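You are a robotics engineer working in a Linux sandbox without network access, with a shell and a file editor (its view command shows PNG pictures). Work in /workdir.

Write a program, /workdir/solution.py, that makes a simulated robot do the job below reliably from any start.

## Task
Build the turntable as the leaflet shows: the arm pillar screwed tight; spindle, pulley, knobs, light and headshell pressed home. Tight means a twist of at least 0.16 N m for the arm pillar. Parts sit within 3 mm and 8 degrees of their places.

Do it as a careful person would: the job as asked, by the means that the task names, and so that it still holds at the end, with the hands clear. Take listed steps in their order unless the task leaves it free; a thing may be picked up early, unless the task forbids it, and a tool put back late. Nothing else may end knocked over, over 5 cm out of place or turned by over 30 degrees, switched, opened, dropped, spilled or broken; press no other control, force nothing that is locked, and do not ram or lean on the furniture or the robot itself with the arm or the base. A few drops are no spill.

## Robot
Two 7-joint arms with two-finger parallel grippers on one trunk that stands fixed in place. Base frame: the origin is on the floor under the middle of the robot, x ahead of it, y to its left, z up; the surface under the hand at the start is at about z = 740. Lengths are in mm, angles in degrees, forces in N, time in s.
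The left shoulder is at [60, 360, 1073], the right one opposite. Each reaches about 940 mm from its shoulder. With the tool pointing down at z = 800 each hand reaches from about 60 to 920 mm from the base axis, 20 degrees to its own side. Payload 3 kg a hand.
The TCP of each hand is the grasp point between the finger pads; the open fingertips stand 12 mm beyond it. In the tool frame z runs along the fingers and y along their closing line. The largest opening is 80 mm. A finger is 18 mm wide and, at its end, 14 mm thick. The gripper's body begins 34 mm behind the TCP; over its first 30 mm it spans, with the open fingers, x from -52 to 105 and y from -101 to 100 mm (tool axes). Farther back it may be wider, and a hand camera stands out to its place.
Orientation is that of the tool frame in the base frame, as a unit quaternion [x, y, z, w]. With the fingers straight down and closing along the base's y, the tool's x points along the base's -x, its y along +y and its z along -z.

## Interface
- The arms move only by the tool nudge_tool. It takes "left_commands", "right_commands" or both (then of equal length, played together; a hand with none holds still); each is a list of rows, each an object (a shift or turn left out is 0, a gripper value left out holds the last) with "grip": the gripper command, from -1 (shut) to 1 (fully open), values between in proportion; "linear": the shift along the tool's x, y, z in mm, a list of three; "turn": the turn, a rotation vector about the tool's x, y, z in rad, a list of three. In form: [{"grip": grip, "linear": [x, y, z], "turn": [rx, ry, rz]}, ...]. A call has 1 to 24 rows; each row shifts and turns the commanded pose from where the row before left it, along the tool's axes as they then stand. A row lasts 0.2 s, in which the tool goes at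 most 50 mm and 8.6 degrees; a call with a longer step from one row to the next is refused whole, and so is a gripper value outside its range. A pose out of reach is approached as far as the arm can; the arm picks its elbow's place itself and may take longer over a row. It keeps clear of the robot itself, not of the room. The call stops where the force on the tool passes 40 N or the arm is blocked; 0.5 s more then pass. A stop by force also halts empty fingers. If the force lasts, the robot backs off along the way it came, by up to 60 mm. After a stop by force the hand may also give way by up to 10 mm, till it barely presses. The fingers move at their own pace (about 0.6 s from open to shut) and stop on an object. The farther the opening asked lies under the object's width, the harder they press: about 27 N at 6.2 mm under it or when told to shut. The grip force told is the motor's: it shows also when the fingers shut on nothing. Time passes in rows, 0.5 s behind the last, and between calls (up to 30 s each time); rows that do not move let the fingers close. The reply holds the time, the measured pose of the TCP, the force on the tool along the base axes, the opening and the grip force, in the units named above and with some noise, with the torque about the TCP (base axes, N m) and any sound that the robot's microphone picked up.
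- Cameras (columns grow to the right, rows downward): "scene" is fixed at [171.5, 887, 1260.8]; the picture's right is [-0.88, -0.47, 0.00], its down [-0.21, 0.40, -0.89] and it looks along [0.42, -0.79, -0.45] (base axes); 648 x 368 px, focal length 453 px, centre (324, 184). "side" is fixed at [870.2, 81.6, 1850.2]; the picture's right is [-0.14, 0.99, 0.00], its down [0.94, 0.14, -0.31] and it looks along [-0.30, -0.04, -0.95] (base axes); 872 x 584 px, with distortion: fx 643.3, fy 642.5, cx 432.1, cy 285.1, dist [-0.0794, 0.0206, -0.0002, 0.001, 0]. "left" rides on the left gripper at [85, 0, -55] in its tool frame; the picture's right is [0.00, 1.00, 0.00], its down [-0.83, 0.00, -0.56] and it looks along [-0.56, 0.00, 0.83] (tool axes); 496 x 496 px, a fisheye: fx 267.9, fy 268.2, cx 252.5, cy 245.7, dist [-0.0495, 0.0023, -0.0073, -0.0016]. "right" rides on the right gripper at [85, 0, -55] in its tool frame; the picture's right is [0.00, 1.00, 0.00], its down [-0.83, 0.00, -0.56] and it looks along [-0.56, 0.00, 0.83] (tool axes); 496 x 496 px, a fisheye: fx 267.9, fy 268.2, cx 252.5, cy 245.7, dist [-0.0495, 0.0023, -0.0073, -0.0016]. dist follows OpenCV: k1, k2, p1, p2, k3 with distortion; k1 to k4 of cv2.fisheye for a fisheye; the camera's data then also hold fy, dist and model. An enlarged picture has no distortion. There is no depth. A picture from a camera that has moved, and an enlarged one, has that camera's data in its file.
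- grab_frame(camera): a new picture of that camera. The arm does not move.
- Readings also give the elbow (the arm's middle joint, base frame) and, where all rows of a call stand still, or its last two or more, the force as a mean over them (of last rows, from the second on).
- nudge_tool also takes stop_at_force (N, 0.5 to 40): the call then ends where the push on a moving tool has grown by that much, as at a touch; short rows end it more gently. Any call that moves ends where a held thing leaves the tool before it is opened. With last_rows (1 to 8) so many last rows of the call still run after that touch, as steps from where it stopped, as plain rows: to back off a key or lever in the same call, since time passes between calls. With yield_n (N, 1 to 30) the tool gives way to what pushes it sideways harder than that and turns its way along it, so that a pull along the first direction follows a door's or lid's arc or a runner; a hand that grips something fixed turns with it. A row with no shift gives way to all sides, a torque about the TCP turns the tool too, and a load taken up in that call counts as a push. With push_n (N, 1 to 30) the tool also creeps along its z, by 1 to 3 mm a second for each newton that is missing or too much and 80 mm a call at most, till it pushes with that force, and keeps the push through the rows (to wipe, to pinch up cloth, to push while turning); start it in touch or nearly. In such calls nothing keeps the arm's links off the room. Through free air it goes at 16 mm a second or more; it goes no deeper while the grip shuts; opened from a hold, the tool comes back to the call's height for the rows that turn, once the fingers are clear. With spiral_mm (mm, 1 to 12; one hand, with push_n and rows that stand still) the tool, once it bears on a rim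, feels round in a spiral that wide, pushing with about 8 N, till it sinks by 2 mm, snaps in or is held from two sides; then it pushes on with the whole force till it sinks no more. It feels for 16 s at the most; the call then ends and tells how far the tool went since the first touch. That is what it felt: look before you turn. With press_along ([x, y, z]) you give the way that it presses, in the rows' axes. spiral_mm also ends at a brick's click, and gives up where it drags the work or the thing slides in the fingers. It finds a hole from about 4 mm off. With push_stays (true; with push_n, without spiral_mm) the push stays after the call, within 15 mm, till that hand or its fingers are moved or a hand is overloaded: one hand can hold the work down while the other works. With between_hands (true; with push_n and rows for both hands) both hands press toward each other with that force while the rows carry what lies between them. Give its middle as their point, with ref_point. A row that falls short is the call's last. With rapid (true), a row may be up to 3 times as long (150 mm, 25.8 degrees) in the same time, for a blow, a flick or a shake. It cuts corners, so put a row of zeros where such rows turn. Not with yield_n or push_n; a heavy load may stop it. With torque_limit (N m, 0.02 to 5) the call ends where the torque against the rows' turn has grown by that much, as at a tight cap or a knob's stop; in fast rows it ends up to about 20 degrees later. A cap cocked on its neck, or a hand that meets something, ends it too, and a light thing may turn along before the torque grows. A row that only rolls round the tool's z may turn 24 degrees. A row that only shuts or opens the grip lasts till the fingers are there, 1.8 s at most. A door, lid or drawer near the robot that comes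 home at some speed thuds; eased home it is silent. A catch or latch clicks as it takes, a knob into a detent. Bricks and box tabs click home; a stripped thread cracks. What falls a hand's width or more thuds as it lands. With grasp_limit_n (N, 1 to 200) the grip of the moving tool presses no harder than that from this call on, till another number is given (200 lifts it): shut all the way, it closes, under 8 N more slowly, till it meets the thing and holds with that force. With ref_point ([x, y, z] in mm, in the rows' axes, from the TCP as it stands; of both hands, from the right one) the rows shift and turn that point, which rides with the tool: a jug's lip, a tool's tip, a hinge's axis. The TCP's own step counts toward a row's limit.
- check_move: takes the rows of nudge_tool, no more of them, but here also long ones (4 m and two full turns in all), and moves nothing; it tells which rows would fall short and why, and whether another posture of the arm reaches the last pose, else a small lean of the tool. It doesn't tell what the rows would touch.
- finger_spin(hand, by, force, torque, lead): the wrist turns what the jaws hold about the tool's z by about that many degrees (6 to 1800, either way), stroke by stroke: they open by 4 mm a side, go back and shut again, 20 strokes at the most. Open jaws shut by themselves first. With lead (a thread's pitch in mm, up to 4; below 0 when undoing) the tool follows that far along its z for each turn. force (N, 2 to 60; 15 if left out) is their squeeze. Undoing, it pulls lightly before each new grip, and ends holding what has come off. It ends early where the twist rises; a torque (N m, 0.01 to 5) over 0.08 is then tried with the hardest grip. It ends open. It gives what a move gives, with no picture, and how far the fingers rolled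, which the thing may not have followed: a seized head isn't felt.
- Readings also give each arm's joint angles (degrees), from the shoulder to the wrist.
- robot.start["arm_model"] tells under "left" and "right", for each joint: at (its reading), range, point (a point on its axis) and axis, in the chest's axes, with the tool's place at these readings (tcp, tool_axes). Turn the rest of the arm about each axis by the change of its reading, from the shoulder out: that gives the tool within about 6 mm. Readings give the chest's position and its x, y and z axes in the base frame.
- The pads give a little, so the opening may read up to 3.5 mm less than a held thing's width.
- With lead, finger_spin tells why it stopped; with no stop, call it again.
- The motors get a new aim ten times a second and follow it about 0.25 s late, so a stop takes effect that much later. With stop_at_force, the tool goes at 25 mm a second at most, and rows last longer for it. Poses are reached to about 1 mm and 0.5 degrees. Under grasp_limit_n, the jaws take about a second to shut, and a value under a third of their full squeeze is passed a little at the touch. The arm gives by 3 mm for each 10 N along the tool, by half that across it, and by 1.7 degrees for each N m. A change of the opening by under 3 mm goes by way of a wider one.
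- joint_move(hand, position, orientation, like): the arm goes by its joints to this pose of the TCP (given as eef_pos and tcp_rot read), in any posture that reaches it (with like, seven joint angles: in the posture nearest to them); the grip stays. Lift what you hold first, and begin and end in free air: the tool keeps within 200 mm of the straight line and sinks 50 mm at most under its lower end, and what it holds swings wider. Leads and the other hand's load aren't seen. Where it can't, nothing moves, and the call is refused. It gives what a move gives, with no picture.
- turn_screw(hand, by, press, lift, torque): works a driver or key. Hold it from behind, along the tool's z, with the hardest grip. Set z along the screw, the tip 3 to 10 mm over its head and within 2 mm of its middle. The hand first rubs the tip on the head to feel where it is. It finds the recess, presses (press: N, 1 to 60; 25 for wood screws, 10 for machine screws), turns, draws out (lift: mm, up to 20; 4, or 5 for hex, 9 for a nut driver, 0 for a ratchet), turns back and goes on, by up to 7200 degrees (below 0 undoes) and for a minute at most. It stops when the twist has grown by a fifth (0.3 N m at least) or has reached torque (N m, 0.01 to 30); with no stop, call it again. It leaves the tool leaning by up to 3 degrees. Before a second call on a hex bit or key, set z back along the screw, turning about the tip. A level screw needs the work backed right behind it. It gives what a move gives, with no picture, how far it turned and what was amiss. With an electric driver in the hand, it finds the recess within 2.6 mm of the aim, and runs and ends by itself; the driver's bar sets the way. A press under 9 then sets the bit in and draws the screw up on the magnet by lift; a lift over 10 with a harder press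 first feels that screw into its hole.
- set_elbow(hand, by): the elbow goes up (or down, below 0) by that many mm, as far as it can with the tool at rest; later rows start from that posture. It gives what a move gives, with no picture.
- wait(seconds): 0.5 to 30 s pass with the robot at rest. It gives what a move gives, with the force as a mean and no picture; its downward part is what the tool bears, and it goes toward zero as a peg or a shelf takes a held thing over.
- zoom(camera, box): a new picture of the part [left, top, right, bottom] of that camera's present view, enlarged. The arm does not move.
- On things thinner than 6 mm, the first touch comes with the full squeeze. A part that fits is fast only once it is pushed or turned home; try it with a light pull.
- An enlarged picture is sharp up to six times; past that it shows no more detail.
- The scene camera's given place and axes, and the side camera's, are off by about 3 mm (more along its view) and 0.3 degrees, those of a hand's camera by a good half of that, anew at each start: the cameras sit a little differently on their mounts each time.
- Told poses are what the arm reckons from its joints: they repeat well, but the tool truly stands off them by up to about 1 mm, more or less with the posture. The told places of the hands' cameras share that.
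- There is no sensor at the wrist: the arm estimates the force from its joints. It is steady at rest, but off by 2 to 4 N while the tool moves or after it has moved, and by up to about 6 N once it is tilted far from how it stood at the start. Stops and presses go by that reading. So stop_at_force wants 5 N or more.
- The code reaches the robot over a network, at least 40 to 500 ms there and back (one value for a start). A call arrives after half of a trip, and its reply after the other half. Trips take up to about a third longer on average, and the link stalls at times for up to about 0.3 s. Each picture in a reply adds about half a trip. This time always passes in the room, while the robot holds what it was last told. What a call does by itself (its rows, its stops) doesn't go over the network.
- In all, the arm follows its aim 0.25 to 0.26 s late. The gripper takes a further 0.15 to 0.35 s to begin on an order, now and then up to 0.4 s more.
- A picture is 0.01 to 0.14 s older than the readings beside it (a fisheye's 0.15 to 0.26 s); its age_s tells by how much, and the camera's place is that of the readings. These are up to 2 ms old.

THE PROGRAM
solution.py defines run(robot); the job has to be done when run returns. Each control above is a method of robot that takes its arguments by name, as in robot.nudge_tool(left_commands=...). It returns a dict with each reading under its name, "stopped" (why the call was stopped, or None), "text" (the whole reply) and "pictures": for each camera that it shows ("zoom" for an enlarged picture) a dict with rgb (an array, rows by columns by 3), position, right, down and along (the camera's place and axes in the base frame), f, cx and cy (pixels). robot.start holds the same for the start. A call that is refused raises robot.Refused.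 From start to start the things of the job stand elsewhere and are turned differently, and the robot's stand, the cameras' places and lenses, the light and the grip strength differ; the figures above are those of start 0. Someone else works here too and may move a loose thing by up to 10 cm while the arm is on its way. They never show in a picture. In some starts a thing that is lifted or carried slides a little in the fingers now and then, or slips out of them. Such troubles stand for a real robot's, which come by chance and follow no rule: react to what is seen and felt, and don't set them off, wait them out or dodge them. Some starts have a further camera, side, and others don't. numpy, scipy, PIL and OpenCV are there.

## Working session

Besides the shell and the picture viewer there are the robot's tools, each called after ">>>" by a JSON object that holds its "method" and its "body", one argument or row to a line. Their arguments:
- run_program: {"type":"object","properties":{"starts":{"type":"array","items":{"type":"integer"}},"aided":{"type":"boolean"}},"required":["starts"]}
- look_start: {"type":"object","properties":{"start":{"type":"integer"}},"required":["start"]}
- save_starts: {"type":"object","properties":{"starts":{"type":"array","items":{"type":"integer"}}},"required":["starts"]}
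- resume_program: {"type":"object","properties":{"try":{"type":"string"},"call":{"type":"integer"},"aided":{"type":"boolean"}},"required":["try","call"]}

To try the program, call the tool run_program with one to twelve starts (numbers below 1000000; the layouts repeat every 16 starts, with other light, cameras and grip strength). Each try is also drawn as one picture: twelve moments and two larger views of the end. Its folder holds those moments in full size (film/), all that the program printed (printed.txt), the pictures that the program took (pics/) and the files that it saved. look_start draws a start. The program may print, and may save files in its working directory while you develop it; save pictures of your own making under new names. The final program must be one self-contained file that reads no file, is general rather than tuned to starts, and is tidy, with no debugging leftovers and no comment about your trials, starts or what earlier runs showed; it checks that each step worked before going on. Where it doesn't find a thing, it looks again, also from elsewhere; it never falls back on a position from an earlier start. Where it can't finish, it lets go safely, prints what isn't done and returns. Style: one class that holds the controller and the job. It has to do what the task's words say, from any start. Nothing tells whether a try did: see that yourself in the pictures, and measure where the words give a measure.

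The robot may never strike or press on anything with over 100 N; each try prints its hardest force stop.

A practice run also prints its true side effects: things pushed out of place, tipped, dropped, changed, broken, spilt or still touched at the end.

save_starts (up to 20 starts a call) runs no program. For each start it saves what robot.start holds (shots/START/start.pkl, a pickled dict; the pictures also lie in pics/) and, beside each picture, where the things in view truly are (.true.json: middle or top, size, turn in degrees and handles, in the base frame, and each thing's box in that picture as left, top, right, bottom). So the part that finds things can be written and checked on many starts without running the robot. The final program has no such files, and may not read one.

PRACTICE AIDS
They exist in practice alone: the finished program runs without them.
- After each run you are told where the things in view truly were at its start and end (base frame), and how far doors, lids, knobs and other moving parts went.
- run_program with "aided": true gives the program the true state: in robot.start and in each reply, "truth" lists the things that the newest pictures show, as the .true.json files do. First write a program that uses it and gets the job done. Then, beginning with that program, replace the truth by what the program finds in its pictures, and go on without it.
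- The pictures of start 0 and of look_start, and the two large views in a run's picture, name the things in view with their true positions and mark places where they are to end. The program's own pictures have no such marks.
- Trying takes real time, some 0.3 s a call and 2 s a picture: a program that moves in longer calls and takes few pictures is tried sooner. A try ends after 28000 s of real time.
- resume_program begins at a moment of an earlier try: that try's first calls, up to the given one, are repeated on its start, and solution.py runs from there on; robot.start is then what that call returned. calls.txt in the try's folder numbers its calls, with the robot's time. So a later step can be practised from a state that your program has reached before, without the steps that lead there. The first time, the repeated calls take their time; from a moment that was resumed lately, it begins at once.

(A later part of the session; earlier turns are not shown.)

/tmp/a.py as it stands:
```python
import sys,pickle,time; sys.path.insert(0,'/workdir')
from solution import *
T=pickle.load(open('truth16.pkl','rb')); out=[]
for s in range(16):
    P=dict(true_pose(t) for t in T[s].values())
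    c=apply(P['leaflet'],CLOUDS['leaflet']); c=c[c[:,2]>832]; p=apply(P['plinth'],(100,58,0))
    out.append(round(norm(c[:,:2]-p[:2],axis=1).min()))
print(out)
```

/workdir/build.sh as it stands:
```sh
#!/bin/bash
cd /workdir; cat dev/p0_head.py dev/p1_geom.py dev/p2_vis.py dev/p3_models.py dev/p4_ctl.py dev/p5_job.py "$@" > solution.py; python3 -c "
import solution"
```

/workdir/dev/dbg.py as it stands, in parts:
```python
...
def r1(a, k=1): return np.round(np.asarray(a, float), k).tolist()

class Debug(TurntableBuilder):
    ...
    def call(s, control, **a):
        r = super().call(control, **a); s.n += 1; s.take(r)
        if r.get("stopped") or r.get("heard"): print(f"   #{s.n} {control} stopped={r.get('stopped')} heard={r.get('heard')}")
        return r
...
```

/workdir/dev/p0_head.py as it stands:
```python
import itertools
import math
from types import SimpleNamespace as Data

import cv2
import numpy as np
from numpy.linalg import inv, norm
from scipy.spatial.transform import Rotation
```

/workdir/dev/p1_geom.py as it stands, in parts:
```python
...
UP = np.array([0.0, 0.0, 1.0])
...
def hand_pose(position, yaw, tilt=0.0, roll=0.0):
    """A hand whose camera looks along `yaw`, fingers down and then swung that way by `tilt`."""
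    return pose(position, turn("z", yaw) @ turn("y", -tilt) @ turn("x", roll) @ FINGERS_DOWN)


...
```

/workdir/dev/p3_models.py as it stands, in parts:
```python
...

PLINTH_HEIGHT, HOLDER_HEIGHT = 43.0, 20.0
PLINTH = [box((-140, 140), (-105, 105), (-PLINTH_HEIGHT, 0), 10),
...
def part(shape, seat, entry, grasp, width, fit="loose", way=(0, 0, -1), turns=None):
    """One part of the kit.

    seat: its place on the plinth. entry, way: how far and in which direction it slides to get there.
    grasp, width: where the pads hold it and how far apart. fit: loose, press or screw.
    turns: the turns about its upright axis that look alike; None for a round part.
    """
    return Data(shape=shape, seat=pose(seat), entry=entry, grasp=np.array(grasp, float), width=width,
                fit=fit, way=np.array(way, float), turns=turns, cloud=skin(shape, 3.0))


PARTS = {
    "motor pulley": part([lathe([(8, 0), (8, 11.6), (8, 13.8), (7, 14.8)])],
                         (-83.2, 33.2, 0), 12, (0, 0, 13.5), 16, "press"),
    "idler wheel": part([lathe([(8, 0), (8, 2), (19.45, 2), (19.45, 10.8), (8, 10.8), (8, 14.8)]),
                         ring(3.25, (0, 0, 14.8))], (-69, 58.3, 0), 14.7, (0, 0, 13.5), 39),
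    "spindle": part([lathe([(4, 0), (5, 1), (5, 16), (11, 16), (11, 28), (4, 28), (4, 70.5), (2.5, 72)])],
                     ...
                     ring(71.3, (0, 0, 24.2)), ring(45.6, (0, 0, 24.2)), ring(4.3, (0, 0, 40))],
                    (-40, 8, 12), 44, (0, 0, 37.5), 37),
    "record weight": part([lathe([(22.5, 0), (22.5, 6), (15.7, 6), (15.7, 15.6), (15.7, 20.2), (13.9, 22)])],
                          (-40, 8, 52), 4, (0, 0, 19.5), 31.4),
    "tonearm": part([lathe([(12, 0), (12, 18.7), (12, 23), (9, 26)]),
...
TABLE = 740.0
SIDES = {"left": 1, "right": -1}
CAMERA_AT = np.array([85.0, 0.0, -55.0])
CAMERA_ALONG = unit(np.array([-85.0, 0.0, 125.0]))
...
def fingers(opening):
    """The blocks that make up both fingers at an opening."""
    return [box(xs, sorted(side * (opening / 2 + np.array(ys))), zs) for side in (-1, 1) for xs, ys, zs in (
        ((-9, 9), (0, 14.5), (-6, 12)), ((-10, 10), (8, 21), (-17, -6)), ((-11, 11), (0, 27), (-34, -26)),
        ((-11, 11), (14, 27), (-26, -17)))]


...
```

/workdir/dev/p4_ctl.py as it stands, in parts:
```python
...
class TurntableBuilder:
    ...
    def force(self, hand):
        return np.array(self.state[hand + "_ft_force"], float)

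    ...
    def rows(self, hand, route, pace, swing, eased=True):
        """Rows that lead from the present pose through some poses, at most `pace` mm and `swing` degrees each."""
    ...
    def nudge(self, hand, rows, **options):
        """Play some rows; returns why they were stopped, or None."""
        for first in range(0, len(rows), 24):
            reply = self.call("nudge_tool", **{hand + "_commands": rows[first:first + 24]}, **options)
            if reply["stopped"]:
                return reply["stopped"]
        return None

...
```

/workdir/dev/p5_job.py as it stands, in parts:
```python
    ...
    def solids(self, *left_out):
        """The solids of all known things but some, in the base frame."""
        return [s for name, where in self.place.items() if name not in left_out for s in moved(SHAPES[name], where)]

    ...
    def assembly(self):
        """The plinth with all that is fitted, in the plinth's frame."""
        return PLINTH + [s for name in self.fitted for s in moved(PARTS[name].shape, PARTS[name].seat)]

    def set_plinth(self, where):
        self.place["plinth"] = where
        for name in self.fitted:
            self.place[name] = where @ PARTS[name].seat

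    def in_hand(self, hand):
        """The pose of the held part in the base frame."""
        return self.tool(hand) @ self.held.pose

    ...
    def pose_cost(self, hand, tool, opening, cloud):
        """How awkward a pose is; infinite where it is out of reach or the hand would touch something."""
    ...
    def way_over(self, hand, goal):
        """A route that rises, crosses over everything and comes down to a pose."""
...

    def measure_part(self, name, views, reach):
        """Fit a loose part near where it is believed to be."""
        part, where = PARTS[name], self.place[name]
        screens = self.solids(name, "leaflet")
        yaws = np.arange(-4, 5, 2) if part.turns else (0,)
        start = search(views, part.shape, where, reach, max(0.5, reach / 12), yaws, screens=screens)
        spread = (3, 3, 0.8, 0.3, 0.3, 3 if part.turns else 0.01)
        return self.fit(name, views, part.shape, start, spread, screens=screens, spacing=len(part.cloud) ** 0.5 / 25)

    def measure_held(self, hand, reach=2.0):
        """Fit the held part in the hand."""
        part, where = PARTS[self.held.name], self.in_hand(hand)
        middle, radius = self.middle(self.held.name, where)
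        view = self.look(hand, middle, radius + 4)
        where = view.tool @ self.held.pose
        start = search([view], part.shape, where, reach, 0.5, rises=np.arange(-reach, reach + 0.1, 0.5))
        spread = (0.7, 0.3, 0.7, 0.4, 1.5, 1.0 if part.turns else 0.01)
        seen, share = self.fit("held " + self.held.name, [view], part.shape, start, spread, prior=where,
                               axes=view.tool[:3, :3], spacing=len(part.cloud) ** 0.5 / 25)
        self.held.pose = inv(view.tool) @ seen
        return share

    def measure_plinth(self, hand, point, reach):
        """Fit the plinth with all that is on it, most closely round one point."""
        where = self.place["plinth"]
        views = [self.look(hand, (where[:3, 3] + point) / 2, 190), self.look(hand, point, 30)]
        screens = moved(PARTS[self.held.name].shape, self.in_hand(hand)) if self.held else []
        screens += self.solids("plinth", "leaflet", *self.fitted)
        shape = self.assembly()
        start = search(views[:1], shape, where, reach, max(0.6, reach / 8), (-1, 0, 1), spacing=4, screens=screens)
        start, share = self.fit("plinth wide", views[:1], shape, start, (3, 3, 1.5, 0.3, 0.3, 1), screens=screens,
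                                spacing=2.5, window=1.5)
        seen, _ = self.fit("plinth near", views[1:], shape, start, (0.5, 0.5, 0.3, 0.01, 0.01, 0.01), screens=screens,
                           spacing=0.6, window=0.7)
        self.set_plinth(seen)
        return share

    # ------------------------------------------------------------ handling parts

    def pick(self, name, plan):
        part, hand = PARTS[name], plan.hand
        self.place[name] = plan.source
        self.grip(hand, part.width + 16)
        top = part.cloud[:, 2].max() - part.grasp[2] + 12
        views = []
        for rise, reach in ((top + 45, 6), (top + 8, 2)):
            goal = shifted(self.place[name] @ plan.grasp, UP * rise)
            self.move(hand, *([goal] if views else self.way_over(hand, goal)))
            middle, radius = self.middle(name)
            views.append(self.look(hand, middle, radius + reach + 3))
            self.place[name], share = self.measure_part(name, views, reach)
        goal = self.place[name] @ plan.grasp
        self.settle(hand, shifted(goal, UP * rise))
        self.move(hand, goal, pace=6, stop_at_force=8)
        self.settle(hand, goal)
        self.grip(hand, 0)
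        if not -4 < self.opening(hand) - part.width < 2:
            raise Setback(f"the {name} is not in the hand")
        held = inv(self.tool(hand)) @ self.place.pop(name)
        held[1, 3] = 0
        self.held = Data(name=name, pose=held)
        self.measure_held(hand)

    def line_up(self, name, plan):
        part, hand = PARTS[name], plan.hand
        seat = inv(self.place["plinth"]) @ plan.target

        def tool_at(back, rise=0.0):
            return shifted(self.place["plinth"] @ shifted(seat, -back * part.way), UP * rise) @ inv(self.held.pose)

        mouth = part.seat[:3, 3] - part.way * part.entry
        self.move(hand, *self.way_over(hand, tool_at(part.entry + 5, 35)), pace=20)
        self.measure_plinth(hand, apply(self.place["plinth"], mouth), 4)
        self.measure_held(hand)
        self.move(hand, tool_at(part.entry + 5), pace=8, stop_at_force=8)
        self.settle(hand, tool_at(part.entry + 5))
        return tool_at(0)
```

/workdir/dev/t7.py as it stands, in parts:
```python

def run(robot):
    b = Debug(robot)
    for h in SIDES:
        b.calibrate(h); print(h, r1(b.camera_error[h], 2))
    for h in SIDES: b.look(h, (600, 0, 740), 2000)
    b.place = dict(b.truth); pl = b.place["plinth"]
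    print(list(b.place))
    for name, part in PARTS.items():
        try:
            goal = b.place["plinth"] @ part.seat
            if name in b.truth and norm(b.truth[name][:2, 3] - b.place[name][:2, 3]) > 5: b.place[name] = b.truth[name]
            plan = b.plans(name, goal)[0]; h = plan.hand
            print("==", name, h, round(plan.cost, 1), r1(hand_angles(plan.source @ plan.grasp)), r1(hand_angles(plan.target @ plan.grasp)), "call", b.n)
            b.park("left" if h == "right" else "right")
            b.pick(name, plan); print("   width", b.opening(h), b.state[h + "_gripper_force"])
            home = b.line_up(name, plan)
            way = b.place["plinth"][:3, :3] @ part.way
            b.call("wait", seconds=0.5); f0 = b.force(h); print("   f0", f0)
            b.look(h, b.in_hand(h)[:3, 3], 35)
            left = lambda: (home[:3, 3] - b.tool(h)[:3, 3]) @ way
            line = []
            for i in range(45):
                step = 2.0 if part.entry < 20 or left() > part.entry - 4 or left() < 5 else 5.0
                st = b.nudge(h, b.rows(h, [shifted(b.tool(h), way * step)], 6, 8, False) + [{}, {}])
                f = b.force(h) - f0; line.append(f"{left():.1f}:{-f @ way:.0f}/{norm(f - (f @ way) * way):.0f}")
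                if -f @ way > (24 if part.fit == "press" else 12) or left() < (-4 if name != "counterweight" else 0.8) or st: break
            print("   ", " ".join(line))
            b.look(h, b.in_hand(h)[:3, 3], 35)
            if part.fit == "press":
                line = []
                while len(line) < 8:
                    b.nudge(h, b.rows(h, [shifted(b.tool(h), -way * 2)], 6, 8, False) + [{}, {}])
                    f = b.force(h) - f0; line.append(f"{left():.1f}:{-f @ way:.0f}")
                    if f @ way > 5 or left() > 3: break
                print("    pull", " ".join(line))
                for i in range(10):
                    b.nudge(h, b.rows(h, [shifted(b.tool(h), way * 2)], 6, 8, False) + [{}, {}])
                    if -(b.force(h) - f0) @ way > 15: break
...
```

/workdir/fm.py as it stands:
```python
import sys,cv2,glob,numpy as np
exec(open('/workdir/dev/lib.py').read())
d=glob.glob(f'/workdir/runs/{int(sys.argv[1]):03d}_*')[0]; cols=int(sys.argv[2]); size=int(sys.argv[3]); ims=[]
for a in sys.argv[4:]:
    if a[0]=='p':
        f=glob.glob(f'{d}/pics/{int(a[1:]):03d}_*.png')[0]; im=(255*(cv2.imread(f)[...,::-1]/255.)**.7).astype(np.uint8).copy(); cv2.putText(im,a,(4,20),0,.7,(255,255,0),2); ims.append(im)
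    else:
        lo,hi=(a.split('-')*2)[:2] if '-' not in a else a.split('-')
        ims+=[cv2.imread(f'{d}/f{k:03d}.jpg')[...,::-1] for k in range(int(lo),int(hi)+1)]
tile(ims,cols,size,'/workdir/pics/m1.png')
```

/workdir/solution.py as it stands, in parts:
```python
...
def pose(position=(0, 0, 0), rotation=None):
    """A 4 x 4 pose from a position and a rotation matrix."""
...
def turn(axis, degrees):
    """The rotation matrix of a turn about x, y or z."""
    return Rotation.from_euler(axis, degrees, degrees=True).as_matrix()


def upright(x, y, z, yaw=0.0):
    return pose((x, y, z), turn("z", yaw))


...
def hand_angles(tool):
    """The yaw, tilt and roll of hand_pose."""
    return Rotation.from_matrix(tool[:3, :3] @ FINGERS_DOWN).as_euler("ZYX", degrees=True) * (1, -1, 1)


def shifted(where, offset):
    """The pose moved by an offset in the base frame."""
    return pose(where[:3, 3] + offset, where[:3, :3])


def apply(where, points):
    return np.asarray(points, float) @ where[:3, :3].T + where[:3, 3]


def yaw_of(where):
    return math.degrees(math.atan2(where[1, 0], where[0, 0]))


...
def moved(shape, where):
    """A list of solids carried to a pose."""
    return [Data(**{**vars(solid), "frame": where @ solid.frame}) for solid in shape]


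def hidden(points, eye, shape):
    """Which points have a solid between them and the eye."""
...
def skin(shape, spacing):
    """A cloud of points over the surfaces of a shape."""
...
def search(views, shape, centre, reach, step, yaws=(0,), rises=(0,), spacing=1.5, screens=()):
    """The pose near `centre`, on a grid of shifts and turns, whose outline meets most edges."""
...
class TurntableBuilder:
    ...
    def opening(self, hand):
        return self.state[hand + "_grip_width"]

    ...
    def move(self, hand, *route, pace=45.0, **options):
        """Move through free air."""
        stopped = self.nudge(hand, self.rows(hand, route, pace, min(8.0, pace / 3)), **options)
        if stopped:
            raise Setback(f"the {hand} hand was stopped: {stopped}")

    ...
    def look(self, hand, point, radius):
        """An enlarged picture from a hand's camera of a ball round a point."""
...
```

```bash
cd /workdir; sed -i "s/for s in range(16):/for s in range(16):\n    if 'leaflet' not in T[s]: out.append(None); continue/" /tmp/a.py; python3 /tmp/a.py
python3 - <<'E'
s=open('dev/p3_models.py').read()
s=s.replace("PLINTH_HEIGHT, HOLDER_HEIGHT = 43.0, 20.0","PLINTH_HEIGHT, HOLDER_HEIGHT = 44.1, 20.0").replace("(-40, 8, 12), 44,","(-40, 8, 3), 53,").replace("(-40, 8, 52), 4,","(-40, 8, 43), 13,")
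open('dev/p3_models.py','w').write(s)
s=open('dev/dbg.py').read().replace("z += 43","z += 44"); open('dev/dbg.py','w').write(s)
s=open('dev/p5_job.py').read()
a=s.index('    def measure_part('); b=s.index('    # ------------------------------------------------------------ handling')
s=s[:a]+'''    def measure_part(self, name, views, reach):
        """Fit a loose part near where it is believed to be."""
        part, where = PARTS[name], self.place[name]
        screens = self.solids(name, "leaflet")
        yaws = np.arange(-4, 5, 2) if part.turns else (0,)
        start = search(views, part.shape, where, reach, max(0.5, reach / 12), yaws, screens=screens)
        spread = (3, 3, 0.15, 0.2, 0.2, 3 if part.turns else 0.01)
        return self.fit(name, views, part.shape, start, spread, screens=screens, spacing=len(part.cloud) ** 0.5 / 25)

    def measure_held(self, hand, spread):
        """Fit the held part in the hand."""
        part, where = PARTS[self.held.name], self.in_hand(hand)
        middle, radius = self.middle(self.held.name, where)
        view = self.look(hand, middle, radius + 4)
        where = view.tool @ self.held.pose
        start = search([view], part.shape, where, 2, 0.5)
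        seen, share = self.fit("held " + self.held.name, [view], part.shape, start, spread, prior=where,
                               axes=view.tool[:3, :3], spacing=len(part.cloud) ** 0.5 / 25)
        self.held.pose = inv(view.tool) @ seen
        return share

    def measure_plinth(self, hand, point, reach):
        """Fit the plinth with all that is on it, most closely round one point."""
        where, tool = self.place["plinth"], self.tool(hand)
        ahead = apply(tool, CAMERA_AT + 140 * CAMERA_ALONG)
        views = [self.look(hand, ahead, 105), self.look(hand, point, 28)]
        screens = moved(PARTS[self.held.name].shape, self.in_hand(hand)) if self.held else []
        screens += self.solids("plinth", "leaflet", *self.fitted)
        shape = self.assembly()
        where = upright(*where[:2, 3], TABLE + PLINTH_HEIGHT, yaw_of(where))
        start = search(views[:1], shape, where, reach, max(0.6, reach / 8), (-1, 0, 1), spacing=4, screens=screens)
        start, share = self.fit("plinth wide", views[:1], shape, start, (3, 3, 0.05, 0.03, 0.03, 0.5), screens=screens,
                                prior=where, spacing=2.0, window=1.5)
        seen, _ = self.fit("plinth near", views[1:], shape, start, (0.6, 0.6, 0.05, 0.01, 0.01, 0.01), screens=screens,
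                           spacing=0.6, window=0.8)
        self.set_plinth(seen)
        return share

    def viewpoint(self, hand, above, point):
        """A pose near `above` from which the held part and the fingers hide least of what lies round a point."""
        marks = apply(self.place["plinth"], skin(self.assembly()[1:], 2.5))
        marks = np.vstack([marks[norm(marks - point, axis=1) < 9], point])
        blinds = fingers(self.opening(hand)) + moved(PARTS[self.held.name].shape, self.held.pose)
        heading, cloud, options = turn("z", hand_angles(above)[0]), self.cloud(), []
        for offset in itertools.product((0, 30, 60, 120), (0, -28, 28), (0, 30)):
            tool = shifted(above, heading @ offset)
            if self.pose_cost(hand, tool, 0, cloud) < math.inf or not any(offset):
                lost = hidden(marks, apply(tool, CAMERA_AT), moved(blinds, tool)).mean()
                options.append((lost + norm(offset) / 300, tool))
        return min(options, key=lambda option: option[0])[1]

'''+s[b:]
s=s.replace('''        self.held = Data(name=name, pose=held)
        self.measure_held(hand)''','''        self.held = Data(name=name, pose=held)
        self.measure_held(hand, (1.0, 0.3, 0.1, 0.3, 0.5, 1.5 if part.turns else 0.01))''')
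s=s.replace('''        mouth = part.seat[:3, 3] - part.way * part.entry
        self.move(hand, *self.way_over(hand, tool_at(part.entry + 5, 35)), pace=20)
        self.measure_plinth(hand, apply(self.place["plinth"], mouth), 4)
        self.measure_held(hand)
''','''        mouth = apply(self.place["plinth"], part.mouth)
        self.move(hand, *self.way_over(hand, self.viewpoint(hand, tool_at(part.entry + 5, 35), mouth)), pace=20)
        self.measure_plinth(hand, mouth, 4)
        self.measure_held(hand, (0.2, 0.2, 1.0, 0.3, 1.5, 0.5 if part.turns else 0.01))
        self.move(hand, tool_at(part.entry + 5, 35), pace=20)
''')
open('dev/p5_job.py','w').write(s)
s=open('dev/p3_models.py').read()
s=s.replace('''    return Data(shape=shape, seat=pose(seat), entry=entry, grasp=np.array(grasp, float), width=width,
                fit=fit, way=np.array(way, float), turns=turns, cloud=skin(shape, 3.0))''','''    cloud, way = skin(shape, 3.0), np.array(way, float)
    lead = cloud[cloud @ way > (cloud @ way).max() - 0.1]
    mouth = seat + (lead.min(0) + lead.max(0)) / 2 - entry * way
    return Data(shape=shape, seat=pose(seat), entry=entry, grasp=np.array(grasp, float), width=width,
                fit=fit, way=way, turns=turns, cloud=cloud, mouth=mouth)''')
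open('dev/p3_models.py','w').write(s)
s=open('dev/t7.py').read()
s=s.replace('''    for h in SIDES: b.look(h, (600, 0, 740), 2000)
    b.place = dict(b.truth); pl = b.place["plinth"]
    print(list(b.place))
    for name, part in PARTS.items():
''','''    for h in SIDES: b.look(h, (600, 0, 740), 2000)
    b.call("grab_frame", camera="side"); b.call("grab_frame", camera="scene")
    b.place = dict(b.truth); pl = b.place["plinth"]
    b.fitted = list(PARTS)[:FIRST]; b.set_plinth(pl)
    for name, part in list(PARTS.items())[FIRST:]:
''').replace("def run(robot):","FIRST = 11\ndef run(robot):\n    robot.start.setdefault('pictures', {})\n    for h in SIDES: robot.start['pictures'][h] = robot.grab_frame(camera=h)['pictures'][h]\n    robot.start.setdefault('arm_model', {h: {'point': [0, [60, 360 * SIDES[h], 0]]} for h in SIDES})\n    robot.start.update({k: v for k, v in robot.wait(seconds=0.5).items() if k != 'pictures'})")
s=s.replace('step = 2.0 if','step = 1.5 if').replace('(24 if part.fit == "press" else 12)','(14 if part.fit == "press" else 9)').replace('if part.fit == "press":\n                line = []','if 0:\n                line = []')
s=s.replace('''            way = b.place''','''            print("   truth plinth", r1(b.truth["plinth"][:3, 3]), "held", r1(b.in_hand(h)[:3, 3]), r1(b.truth[name][:3, 3]))
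            way = b.place''')
open('dev/t7.py','w').write(s)
E
./build.sh dev/dbg.py dev/t7.py; python3 -c "
import solution as s
for n,p in s.PARTS.items(): print(n,p.mouth.round(1))"
```

```text
[None, None, None, 210, None, None, 409, 119, 486, 129, 403, 200, 117, None, 321, None]
motor pulley [-83.2  33.2  12. ]
idler wheel [-69.   58.3  14.7]
spindle [-40.   8.   0.]
stylus light [ 20. -89.   0.]
pitch knob [ 62.  -81.   12.7]
volume knob [-120.   -79.    12.7]
arm rest [100. -17.   0.]
arm pillar [100.   58.   11.8]
platter [-40.   8.  56.]
record weight [-40.   8.  56.]
tonearm [100.  58.  52.]
headshell [100.  -46.9  48. ]
counterweight [100.  102.2  48. ]
```

>>> {"method": "resume_program", "body": {
  "try": "runs/010_start3",
  "call": 552,
  "aided": true
}}

```text
start 3: the program ran to its end; ended at 861 s after 82 calls; force stops 0; side effects: deck weight is still touched; picture: runs/011_start3/film.png
truly, at the start (base frame, mm): turntable plinth middle [595.0, 68.0, 769.0], turned -92.0 degrees; idler wheel middle [734.0, 431.0, 747.0], turned 2.0 degrees; platter middle [587.0, 341.0, 760.0], turned -85.0 degrees; record weight middle [411.0, -289.0, 751.0], turned -94.0 degrees; arm rest middle [565.0, -132.0, 781.0], turned -85.0 degrees; tonearm middle [579.0, -191.0, 773.0], turned -85.0 degrees; counterweight middle [617.0, -289.0, 751.0], turned -84.0 degrees; spindle middle [842.0, -365.0, 776.0], turned 132.0 degrees; motor pulley middle [765.0, 38.0, 748.0], turned 16.0 degrees; arm pillar middle [644.0, -383.0, 766.0], turned -12.0 degrees; headshell middle [556.0, -290.0, 750.0], turned -70.0 degrees; stylus light middle [508.0, -247.0, 765.0], turned 0.0 degrees; volume knob middle [785.0, 423.0, 749.0], turned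 45.0 degrees; pitch knob middle [793.0, 302.0, 749.0], turned 26.0 degrees; turntable parts holder middle [567.0, -162.0, 757.0], turned -85.0 degrees; leaflet middle [909.0, 48.0, 873.0], turned -92.0 degrees
truly, at the end (base frame, mm): turntable plinth middle [602.0, 65.0, 769.0], turned -89.0 degrees; platter middle [609.0, 105.0, 807.0], turned -100.0 degrees; record weight middle [609.0, 105.0, 838.0], turned -63.0 degrees; arm rest middle [587.0, -35.0, 805.0], turned -89.0 degrees; tonearm middle [631.0, -34.0, 831.0], turned -89.0 degrees; counterweight middle [431.0, -433.0, 1016.0], turned -90.0 degrees; arm pillar middle [662.0, -34.0, 810.0], turned 17.0 degrees; headshell middle [542.0, -30.0, 794.0], turned -96.0 degrees; stylus light middle [513.0, 43.0, 799.0], turned 16.0 degrees; volume knob middle [520.0, 184.0, 793.0], turned 11.0 degrees; pitch knob middle [522.0, 2.0, 793.0], turned -39.0 degrees; yellow filter middle [535.0, 555.0, 748.0], turned -90.0 degrees; red filter middle [565.0, 620.0, 748.0], turned -90.0 degrees; blue filter middle [535.0, 690.0, 748.0], turned -90.0 degrees; turntable parts holder middle [567.0, -162.0, 757.0], turned -85.0 degrees; filter wheel middle [695.0, 630.0, 752.0], turned -90.0 degrees
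hare 0.92 at [647.2, -30.9, 881.6] yaw 177.1 d [-0.22, -0.19, 3.02] rot [0.0, 0.0, -0.0]
right [-0.2, 0.22, 3.02]
== headshell right 1.3 [20.0, -0.0, 0.0] [-2.0, -0.0, 0.0] call 10
   #13 f3 headshell: share 0.55 at [556.0, -289.9, 740.0] yaw -70.6 d [-0.04, 0.13, -0.01] rot [0.0, -0.0, -0.6]
   #15 f4 headshell: share 0.57 at [556.6, -289.3, 740.0] yaw -70.5 d [0.14, 0.02, -0.01] rot [-0.0, 0.1, 0.0]
   #24 f5 held headshell: share 0.57 at [557.6, -288.4, 739.6] yaw -70.8 d [-0.87, 0.03, -0.03] rot [0.0, 0.1, 0.2]
   width 16.9 24.7
   #28 f6 plinth wide: share 0.65 at [594.7, 70.1, 784.1] yaw -92.4 d [0.67, 1.08, 0.02] rot [0.0, 0.0, -0.4]
   #28 f7 plinth near: share 0.62 at [595.2, 69.9, 784.1] yaw -92.4 d [0.57, -0.14, 0.0] rot [-0.0, 0.0, 0.0]
   #29 f8 held headshell: share 0.61 at [515.1, -54.9, 882.0] yaw -92.2 d [0.02, 0.0, -0.1] rot [-0.0, -0.7, -0.0]
   truth plinth [594.0, 69.0, 784.0] held [515.6, -26.9, 817.7] [514.0, -27.0, 818.0]
   f0 [ 1.3  1.  -1.2]
    13.1:0/0 11.8:1/0 9.8:1/0 8.6:1/0 7.7:4/0 7.6:7/0 7.6:10/1 6.1:13/2 4.6:12/1 3.1:12/2 2.1:12/2 0.5:12/2 -0.5:13/2 -2.3:13/2 -3.6:13/2 -5.8:13/1
   #57 f9 seated headshell: share 0.12 at [529.7, -27.0, 816.7] yaw -92.8 d [0.18, 0.37, -0.54] rot [0.2, -0.1, -0.3]
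    truth rel [-6.1, -0.1, -33.1] plinth [602.0, 65.0, 784.0]
== counterweight right 1.2 [6.0, -0.0, 0.0] [-2.4, -0.0, 0.0] call 57
   #60 f10 counterweight: share 0.91 at [616.9, -288.0, 739.9] yaw -84.2 d [-0.11, 0.04, -0.07] rot [-0.0, 0.0, -0.2]
   #62 f11 counterweight: share 0.82 at [617.4, -287.6, 740.1] yaw -84.4 d [0.04, -0.11, 0.15] rot [0.1, 0.0, -0.2]
   #71 f12 held counterweight: share 0.86 at [617.5, -286.5, 740.1] yaw -84.2 d [0.07, 0.05, -0.03] rot [0.0, -0.4, -0.2]
   width 21.8 25.6
   #75 f13 plinth wide: share 0.37 at [599.7, 66.5, 784.1] yaw -91.8 d [4.43, -3.41, -0.01] rot [-0.0, 0.0, 0.6]
   #75 f14 plinth near: share 0.03 at [599.7, 66.4, 784.1] yaw -91.8 d [0.03, -0.13, 0.0] rot [0.0, -0.0, -0.0]
   #76 f15 held counterweight: share 0.93 at [709.4, -34.9, 856.4] yaw -92.8 d [-0.04, 0.01, -0.02] rot [0.1, 1.1, -0.1]
   #78 nudge_tool stopped=stopped in row 7 (right hand): the force on the tool changed by as much as was asked; the commanded pose now lies on the row's line, as far along as the tool got heard=None
SETBACK the right hand was stopped: stopped in row 7 (right hand): the force on the tool changed by as much as was asked; the commanded pose now lies on the row's line, as far along as the tool got
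```

```bash
cd /workdir; ls runs/011_start3/pics | grep png | tr '\n' ' '; ls runs/011_start3/film; sed -n '585,612p' runs/011_start3/calls.txt | tr '\n' ';'
```

```text
604_zoom.png 605_left.png 606_right.png 610_zoom.png 613_zoom.png 614_zoom.png 615_zoom.png 616_side.png 617_scene.png 620_zoom.png 622_zoom.png 631_zoom.png 634_zoom.png 635_zoom.png 636_zoom.png 643_zoom.png 661_zoom.png 665_zoom.png 668_zoom.png 670_zoom.png 679_zoom.png 682_zoom.png 683_zoom.png 684_zoom.png 00_0s.png
01_34s.png
02_70s.png
03_97s.png
04_141s.png
05_195s.png
06_276s.png
07_378s.png
08_575s.png
09_676s.png
10_772s.png
11_861s.png
585 798.8 s nudge_tool;586 801.2 s nudge_tool;587 802.1 s nudge_tool;588 802.9 s nudge_tool;589 803.7 s nudge_tool;590 804.9 s wait;591 805.0 s zoom;592 806.3 s nudge_tool;593 807.5 s nudge_tool;594 808.8 s nudge_tool;595 810.0 s nudge_tool;596 811.2 s nudge_tool;597 812.5 s nudge_tool;598 813.7 s nudge_tool;599 815.0 s nudge_tool;600 816.2 s nudge_tool;601 817.4 s nudge_tool;602 818.6 s nudge_tool;603 819.9 s nudge_tool;604 821.1 s nudge_tool;605 822.4 s nudge_tool;606 823.6 s nudge_tool;607 824.8 s nudge_tool;608 825.0 s zoom;609 825.9 s nudge_tool;610 827.3 s nudge_tool;611 828.9 s nudge_tool;612 829.1 s zoom;
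```

```bash
cd /workdir; python3 fm.py 11 3 600 6 7 8 p643 p661 p665
```

```text
(no output)
```

View /workdir/pics/m1.png

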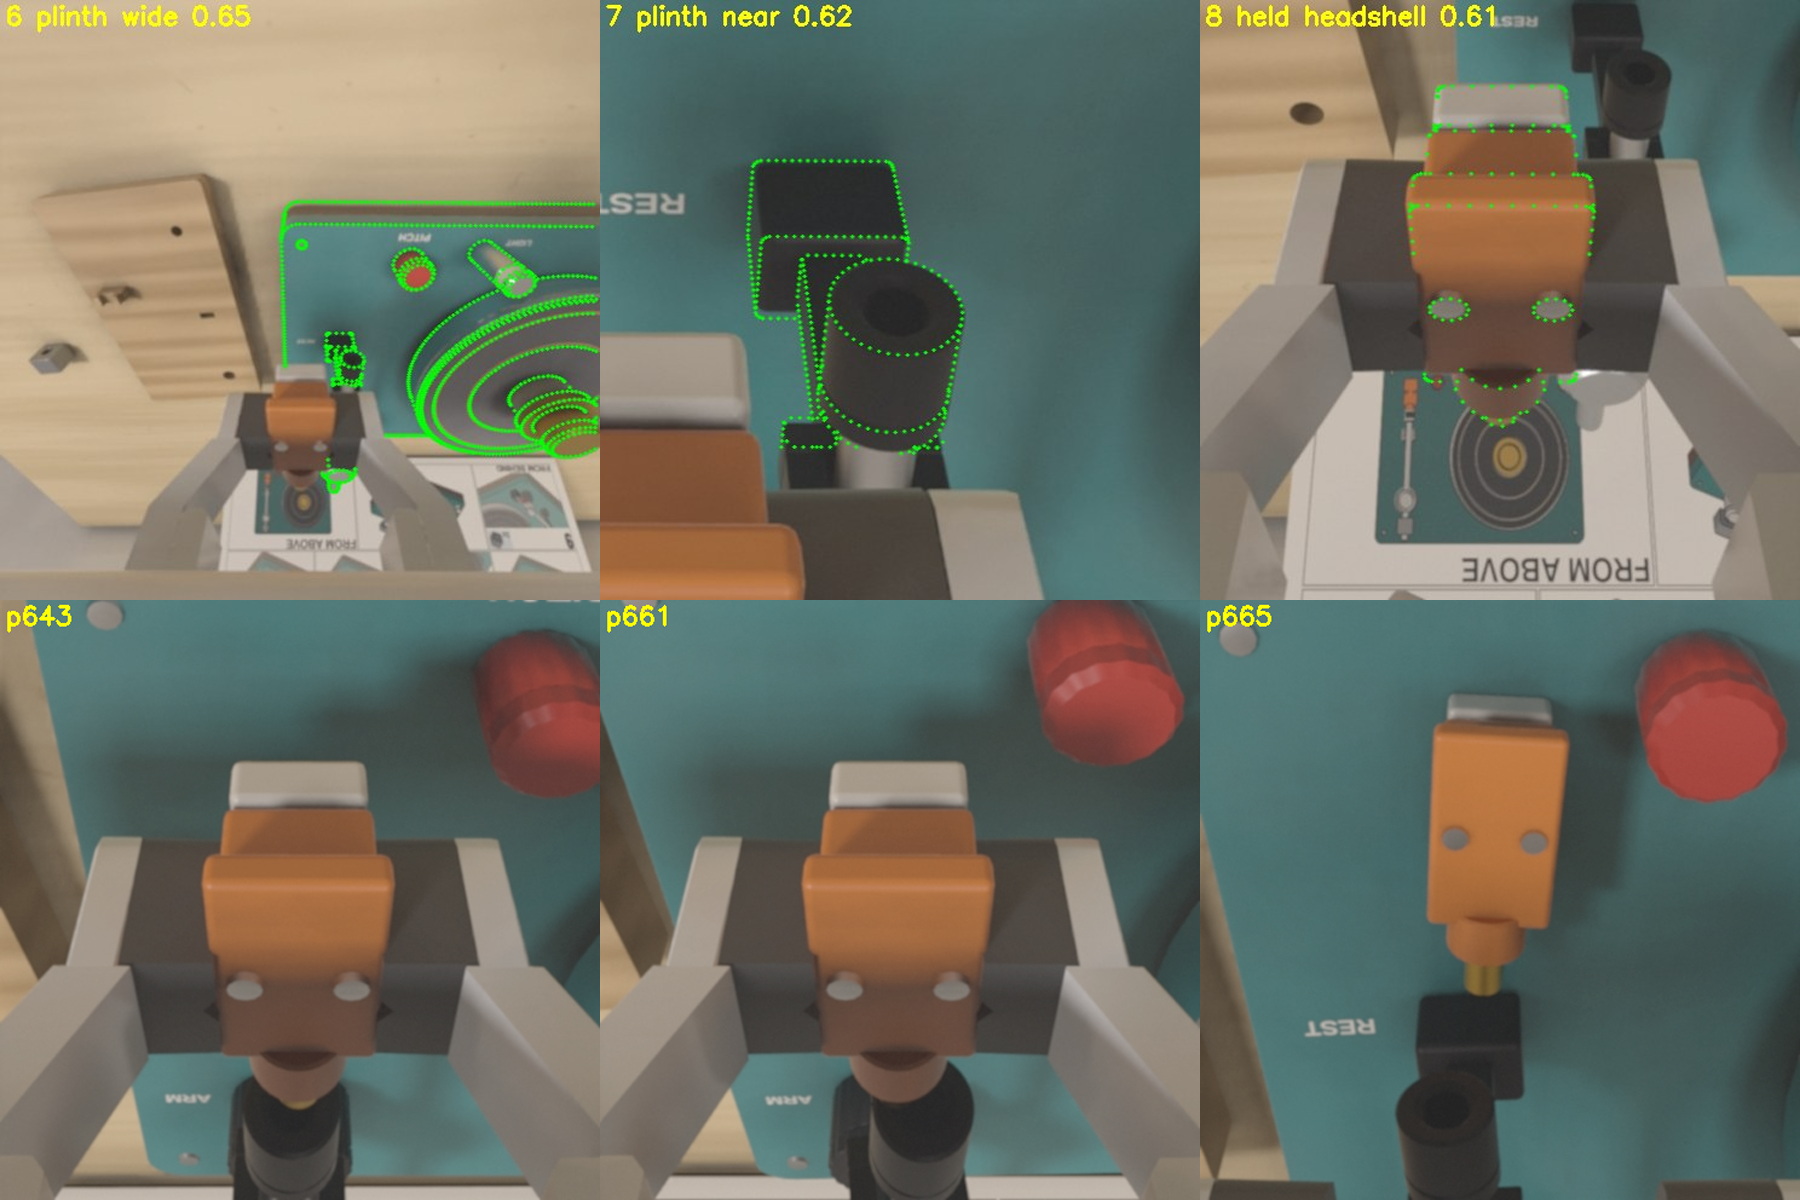

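```bash
cd /workdir; cat >> dev/dbg.py <<'E'

def revive(robot):
    robot.start.setdefault('pictures', {})
    for h in SIDES: robot.start['pictures'][h] = robot.grab_frame(camera=h)['pictures'][h]
    robot.start.setdefault('arm_model', {h: {'point': [0, [60, 360 * SIDES[h], 0]]} for h in SIDES})
    robot.start.update({k: v for k, v in robot.wait(seconds=0.5).items() if k != 'pictures'})
E
cat > dev/t8.py <<'E'

def run(robot):
    revive(robot); b = Debug(robot); h = "right"
    S = np.array([553., -28, 832])
    R = hand_pose((0, 0, 0), -90, 44)
    b.move("left", shifted(R, S + (0, 60, 80) - apply(R, CAMERA_AT + 215 * CAMERA_ALONG)), shifted(R, S - apply(R, CAMERA_AT + 215 * CAMERA_ALONG)))
    way = -b.tool(h)[:3, 0]
    b.call("wait", seconds=.5); f0 = b.force(h)
    def step(d, pic=True):
        b.nudge(h, b.rows(h, [shifted(b.tool(h), d)], 6, 8, False) + [{}, {}]); print(r1(b.tool(h)[:3, 3]), r1(b.force(h) - f0))
        if pic: b.look("left", S, 20)
    b.look("left", S, 20)
    step(way * 4); step(way * 2); step(way * 1.5); step(way * 1.5)
    step(-way * 5, False)
    step(UP * 1.0, False)
    step(way * 3.5); step(way * 2); step(way * 1.5)
E
./build.sh dev/dbg.py dev/t8.py
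```

```text
(no output)
```

>>> {"method": "resume_program", "body": {
  "try": "runs/011_start3",
  "call": 591,
  "aided": true
}}

```text
start 3: the program ran to its end; ended at 826 s after 22 calls; force stops 0; side effects: deck shell is still touched; picture: runs/012_start3/film.png
truly, at the start (base frame, mm): turntable plinth middle [595.0, 68.0, 769.0], turned -92.0 degrees; idler wheel middle [734.0, 431.0, 747.0], turned 2.0 degrees; platter middle [587.0, 341.0, 760.0], turned -85.0 degrees; record weight middle [411.0, -289.0, 751.0], turned -94.0 degrees; arm rest middle [565.0, -132.0, 781.0], turned -85.0 degrees; tonearm middle [579.0, -191.0, 773.0], turned -85.0 degrees; counterweight middle [617.0, -289.0, 751.0], turned -84.0 degrees; spindle middle [842.0, -365.0, 776.0], turned 132.0 degrees; motor pulley middle [765.0, 38.0, 748.0], turned 16.0 degrees; arm pillar middle [644.0, -383.0, 766.0], turned -12.0 degrees; headshell middle [556.0, -290.0, 750.0], turned -70.0 degrees; stylus light middle [508.0, -247.0, 765.0], turned 0.0 degrees; volume knob middle [785.0, 423.0, 749.0], turned 45.0 degrees; pitch knob middle [793.0, 302.0, 749.0], turned 26.0 degrees; turntable parts holder middle [567.0, -162.0, 757.0], turned -85.0 degrees; leaflet middle [909.0, 48.0, 873.0], turned -92.0 degrees
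truly, at the end (base frame, mm): turntable plinth middle [594.0, 69.0, 769.0], turned -92.0 degrees; platter middle [603.0, 109.0, 807.0], turned -103.0 degrees; record weight middle [604.0, 108.0, 838.0], turned -66.0 degrees; arm rest middle [573.0, -31.0, 805.0], turned -92.0 degrees; tonearm middle [618.0, -33.0, 831.0], turned -92.0 degrees; counterweight middle [617.0, -289.0, 751.0], turned -84.0 degrees; arm pillar middle [648.0, -33.0, 810.0], turned 13.0 degrees; headshell middle [522.0, -30.0, 827.0], turned -91.0 degrees; stylus light middle [505.0, 52.0, 799.0], turned 12.0 degrees; volume knob middle [520.0, 192.0, 793.0], turned 7.0 degrees; pitch knob middle [511.0, 10.0, 793.0], turned -42.0 degrees; turntable parts holder middle [567.0, -162.0, 757.0], turned -85.0 degrees; leaflet middle [909.0, 48.0, 873.0], turned -92.0 degrees
[512.5, -29.9, 829.4] [-3.6, -1.1, 0.6]
[514.0, -29.3, 829.4] [-5.5, -1.3, 0.6]
[515.8, -29.9, 829.8] [-5.4, -0.8, 2.2]
[516.5, -29.7, 829.5] [-5.8, -1.0, 3.0]
[513.2, -29.8, 829.6] [-0.9, -0.2, 2.8]
[513.3, -30.2, 830.0] [-1.3, -0.2, 1.8]
[515.3, -29.8, 830.6] [-4.1, -0.8, 1.2]
[516.9, -29.3, 830.2] [-6.0, -1.7, 3.1]
[518.3, -29.9, 830.8] [-6.3, -0.6, 3.1]
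```

```bash
cd /workdir; python3 fm.py 12 4 496 $(ls runs/012_start3/pics | grep zoom.png | tail -8 | sed 's/_zoom.png//; s/^/p/')
```

```text
(no output)
```

View /workdir/pics/m1.png

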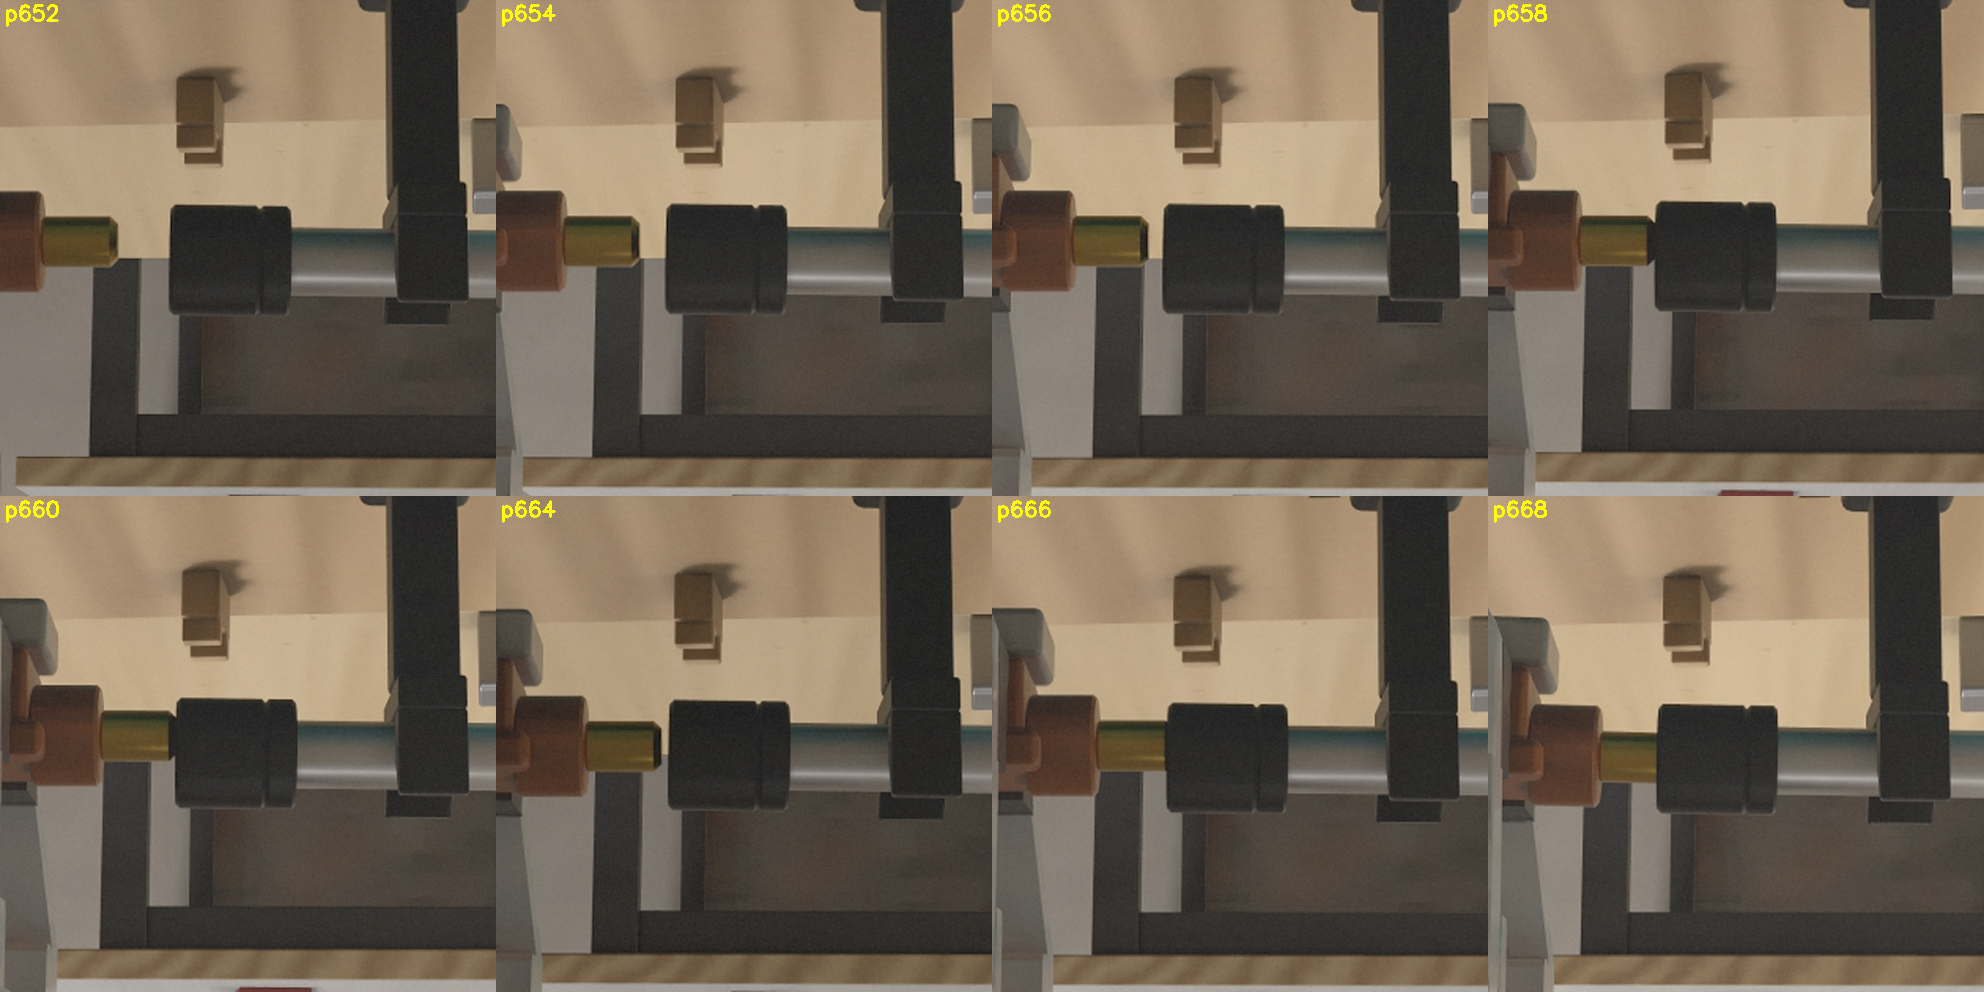

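```bash
cd /workdir; cat > dev/t8.py <<'E'

def run(robot):
    revive(robot); b = Debug(robot); h = "right"
    S = np.array([553., -28, 832]); print(r1(b.tool(h)[:3, 3]), b.force(h))
    R = hand_pose((0, 0, 0), -90, 50)
    b.move("left", shifted(R, S + (0, 60, 80) - apply(R, CAMERA_AT + 300 * CAMERA_ALONG)), shifted(R, S - apply(R, CAMERA_AT + 300 * CAMERA_ALONG)))
    way = -b.tool(h)[:3, 0]
    b.call("wait", seconds=.5); f0 = b.force(h); print(r1(b.tool(h)[:3, 3]), f0, r1(b.tool("left")[:3, 3]))
    def step(d, pic=True):
        b.nudge(h, [{"linear": (b.tool(h)[:3, :3].T @ d).tolist()}, {}, {}]); print(r1(b.tool(h)[:3, 3]), r1(b.force(h) - f0))
        if pic: b.look("left", S, 20)
    b.look("left", S, 20)
    step(way * 4); step(way * 2); step(way * 1.5); step(way * 1.5)
    step(-way * 5, False)
    step(-UP * 1.0, False)
    step(way * 3.5); step(way * 2); step(way * 1.5)
    for i in range(5): step(way * 1.5, False)
E
./build.sh dev/dbg.py dev/t8.py
```

```text
(no output)
```

>>> {"method": "resume_program", "body": {
  "try": "runs/011_start3",
  "call": 591,
  "aided": true
}}

```text
start 3: the program ran to its end; ended at 832 s after 27 calls; force stops 0; side effects: deck shell is still touched; picture: runs/013_start3/film.png
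truly, at the start (base frame, mm): turntable plinth middle [595.0, 68.0, 769.0], turned -92.0 degrees; idler wheel middle [734.0, 431.0, 747.0], turned 2.0 degrees; platter middle [587.0, 341.0, 760.0], turned -85.0 degrees; record weight middle [411.0, -289.0, 751.0], turned -94.0 degrees; arm rest middle [565.0, -132.0, 781.0], turned -85.0 degrees; tonearm middle [579.0, -191.0, 773.0], turned -85.0 degrees; counterweight middle [617.0, -289.0, 751.0], turned -84.0 degrees; spindle middle [842.0, -365.0, 776.0], turned 132.0 degrees; motor pulley middle [765.0, 38.0, 748.0], turned 16.0 degrees; arm pillar middle [644.0, -383.0, 766.0], turned -12.0 degrees; headshell middle [556.0, -290.0, 750.0], turned -70.0 degrees; stylus light middle [508.0, -247.0, 765.0], turned 0.0 degrees; volume knob middle [785.0, 423.0, 749.0], turned 45.0 degrees; pitch knob middle [793.0, 302.0, 749.0], turned 26.0 degrees; turntable parts holder middle [567.0, -162.0, 757.0], turned -85.0 degrees; leaflet middle [909.0, 48.0, 873.0], turned -92.0 degrees
truly, at the end (base frame, mm): turntable plinth middle [594.0, 69.0, 769.0], turned -92.0 degrees; platter middle [603.0, 109.0, 807.0], turned -103.0 degrees; record weight middle [604.0, 108.0, 838.0], turned -66.0 degrees; arm rest middle [573.0, -30.0, 805.0], turned -92.0 degrees; tonearm middle [618.0, -32.0, 831.0], turned -93.0 degrees; counterweight middle [617.0, -289.0, 751.0], turned -84.0 degrees; arm pillar middle [648.0, -33.0, 810.0], turned 13.0 degrees; headshell middle [529.0, -28.0, 827.0], turned -92.0 degrees; stylus light middle [505.0, 52.0, 799.0], turned 12.0 degrees; volume knob middle [520.0, 192.0, 793.0], turned 7.0 degrees; pitch knob middle [511.0, 10.0, 793.0], turned -42.0 degrees; turntable parts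 holder middle [567.0, -162.0, 757.0], turned -85.0 degrees; leaflet middle [909.0, 48.0, 873.0], turned -92.0 degrees; yellow filter middle [535.0, 555.0, 748.0], turned -90.0 degrees
[510.1, -27.0, 832.5] [ 1.4  0.9 -0.9]
[510.1, -27.1, 832.5] [ 0.2  0.8 -1.5] [553.0, 173.5, 892.6]
[513.7, -27.4, 832.6] [0.0, -0.5, 0.2]
[515.6, -26.8, 832.3] [-0.6, -0.5, 0.0]
[516.6, -27.3, 832.2] [-3.5, -0.8, 0.5]
[516.7, -27.1, 831.9] [-6.7, -0.2, 1.5]
[514.0, -27.1, 831.9] [0.3, -0.2, 1.4]
[514.2, -27.0, 830.8] [0.3, -0.3, 1.8]
[516.9, -27.1, 831.2] [-0.2, -0.3, 1.7]
[519.0, -27.7, 831.4] [-2.4, -0.8, 2.0]
[519.9, -26.7, 831.6] [-3.7, -0.9, 1.8]
[521.0, -26.7, 831.2] [-5.5, -1.0, 3.2]
[521.7, -26.9, 831.4] [-7.1, -0.6, 2.6]
[523.7, -27.3, 831.2] [-4.7, -1.0, 2.5]
   #23 nudge_tool stopped=None heard=snap
[525.3, -27.5, 831.2] [-4.9, -0.7, 2.4]
[525.4, -27.5, 831.1] [-9.0, -1.1, 3.2]
```

```bash
cd /workdir; python3 fm.py 13 4 400 $(ls runs/013_start3/pics | grep zoom.png | tail -8 | sed 's/_zoom.png//; s/^/p/')
```

```text
(no output)
```

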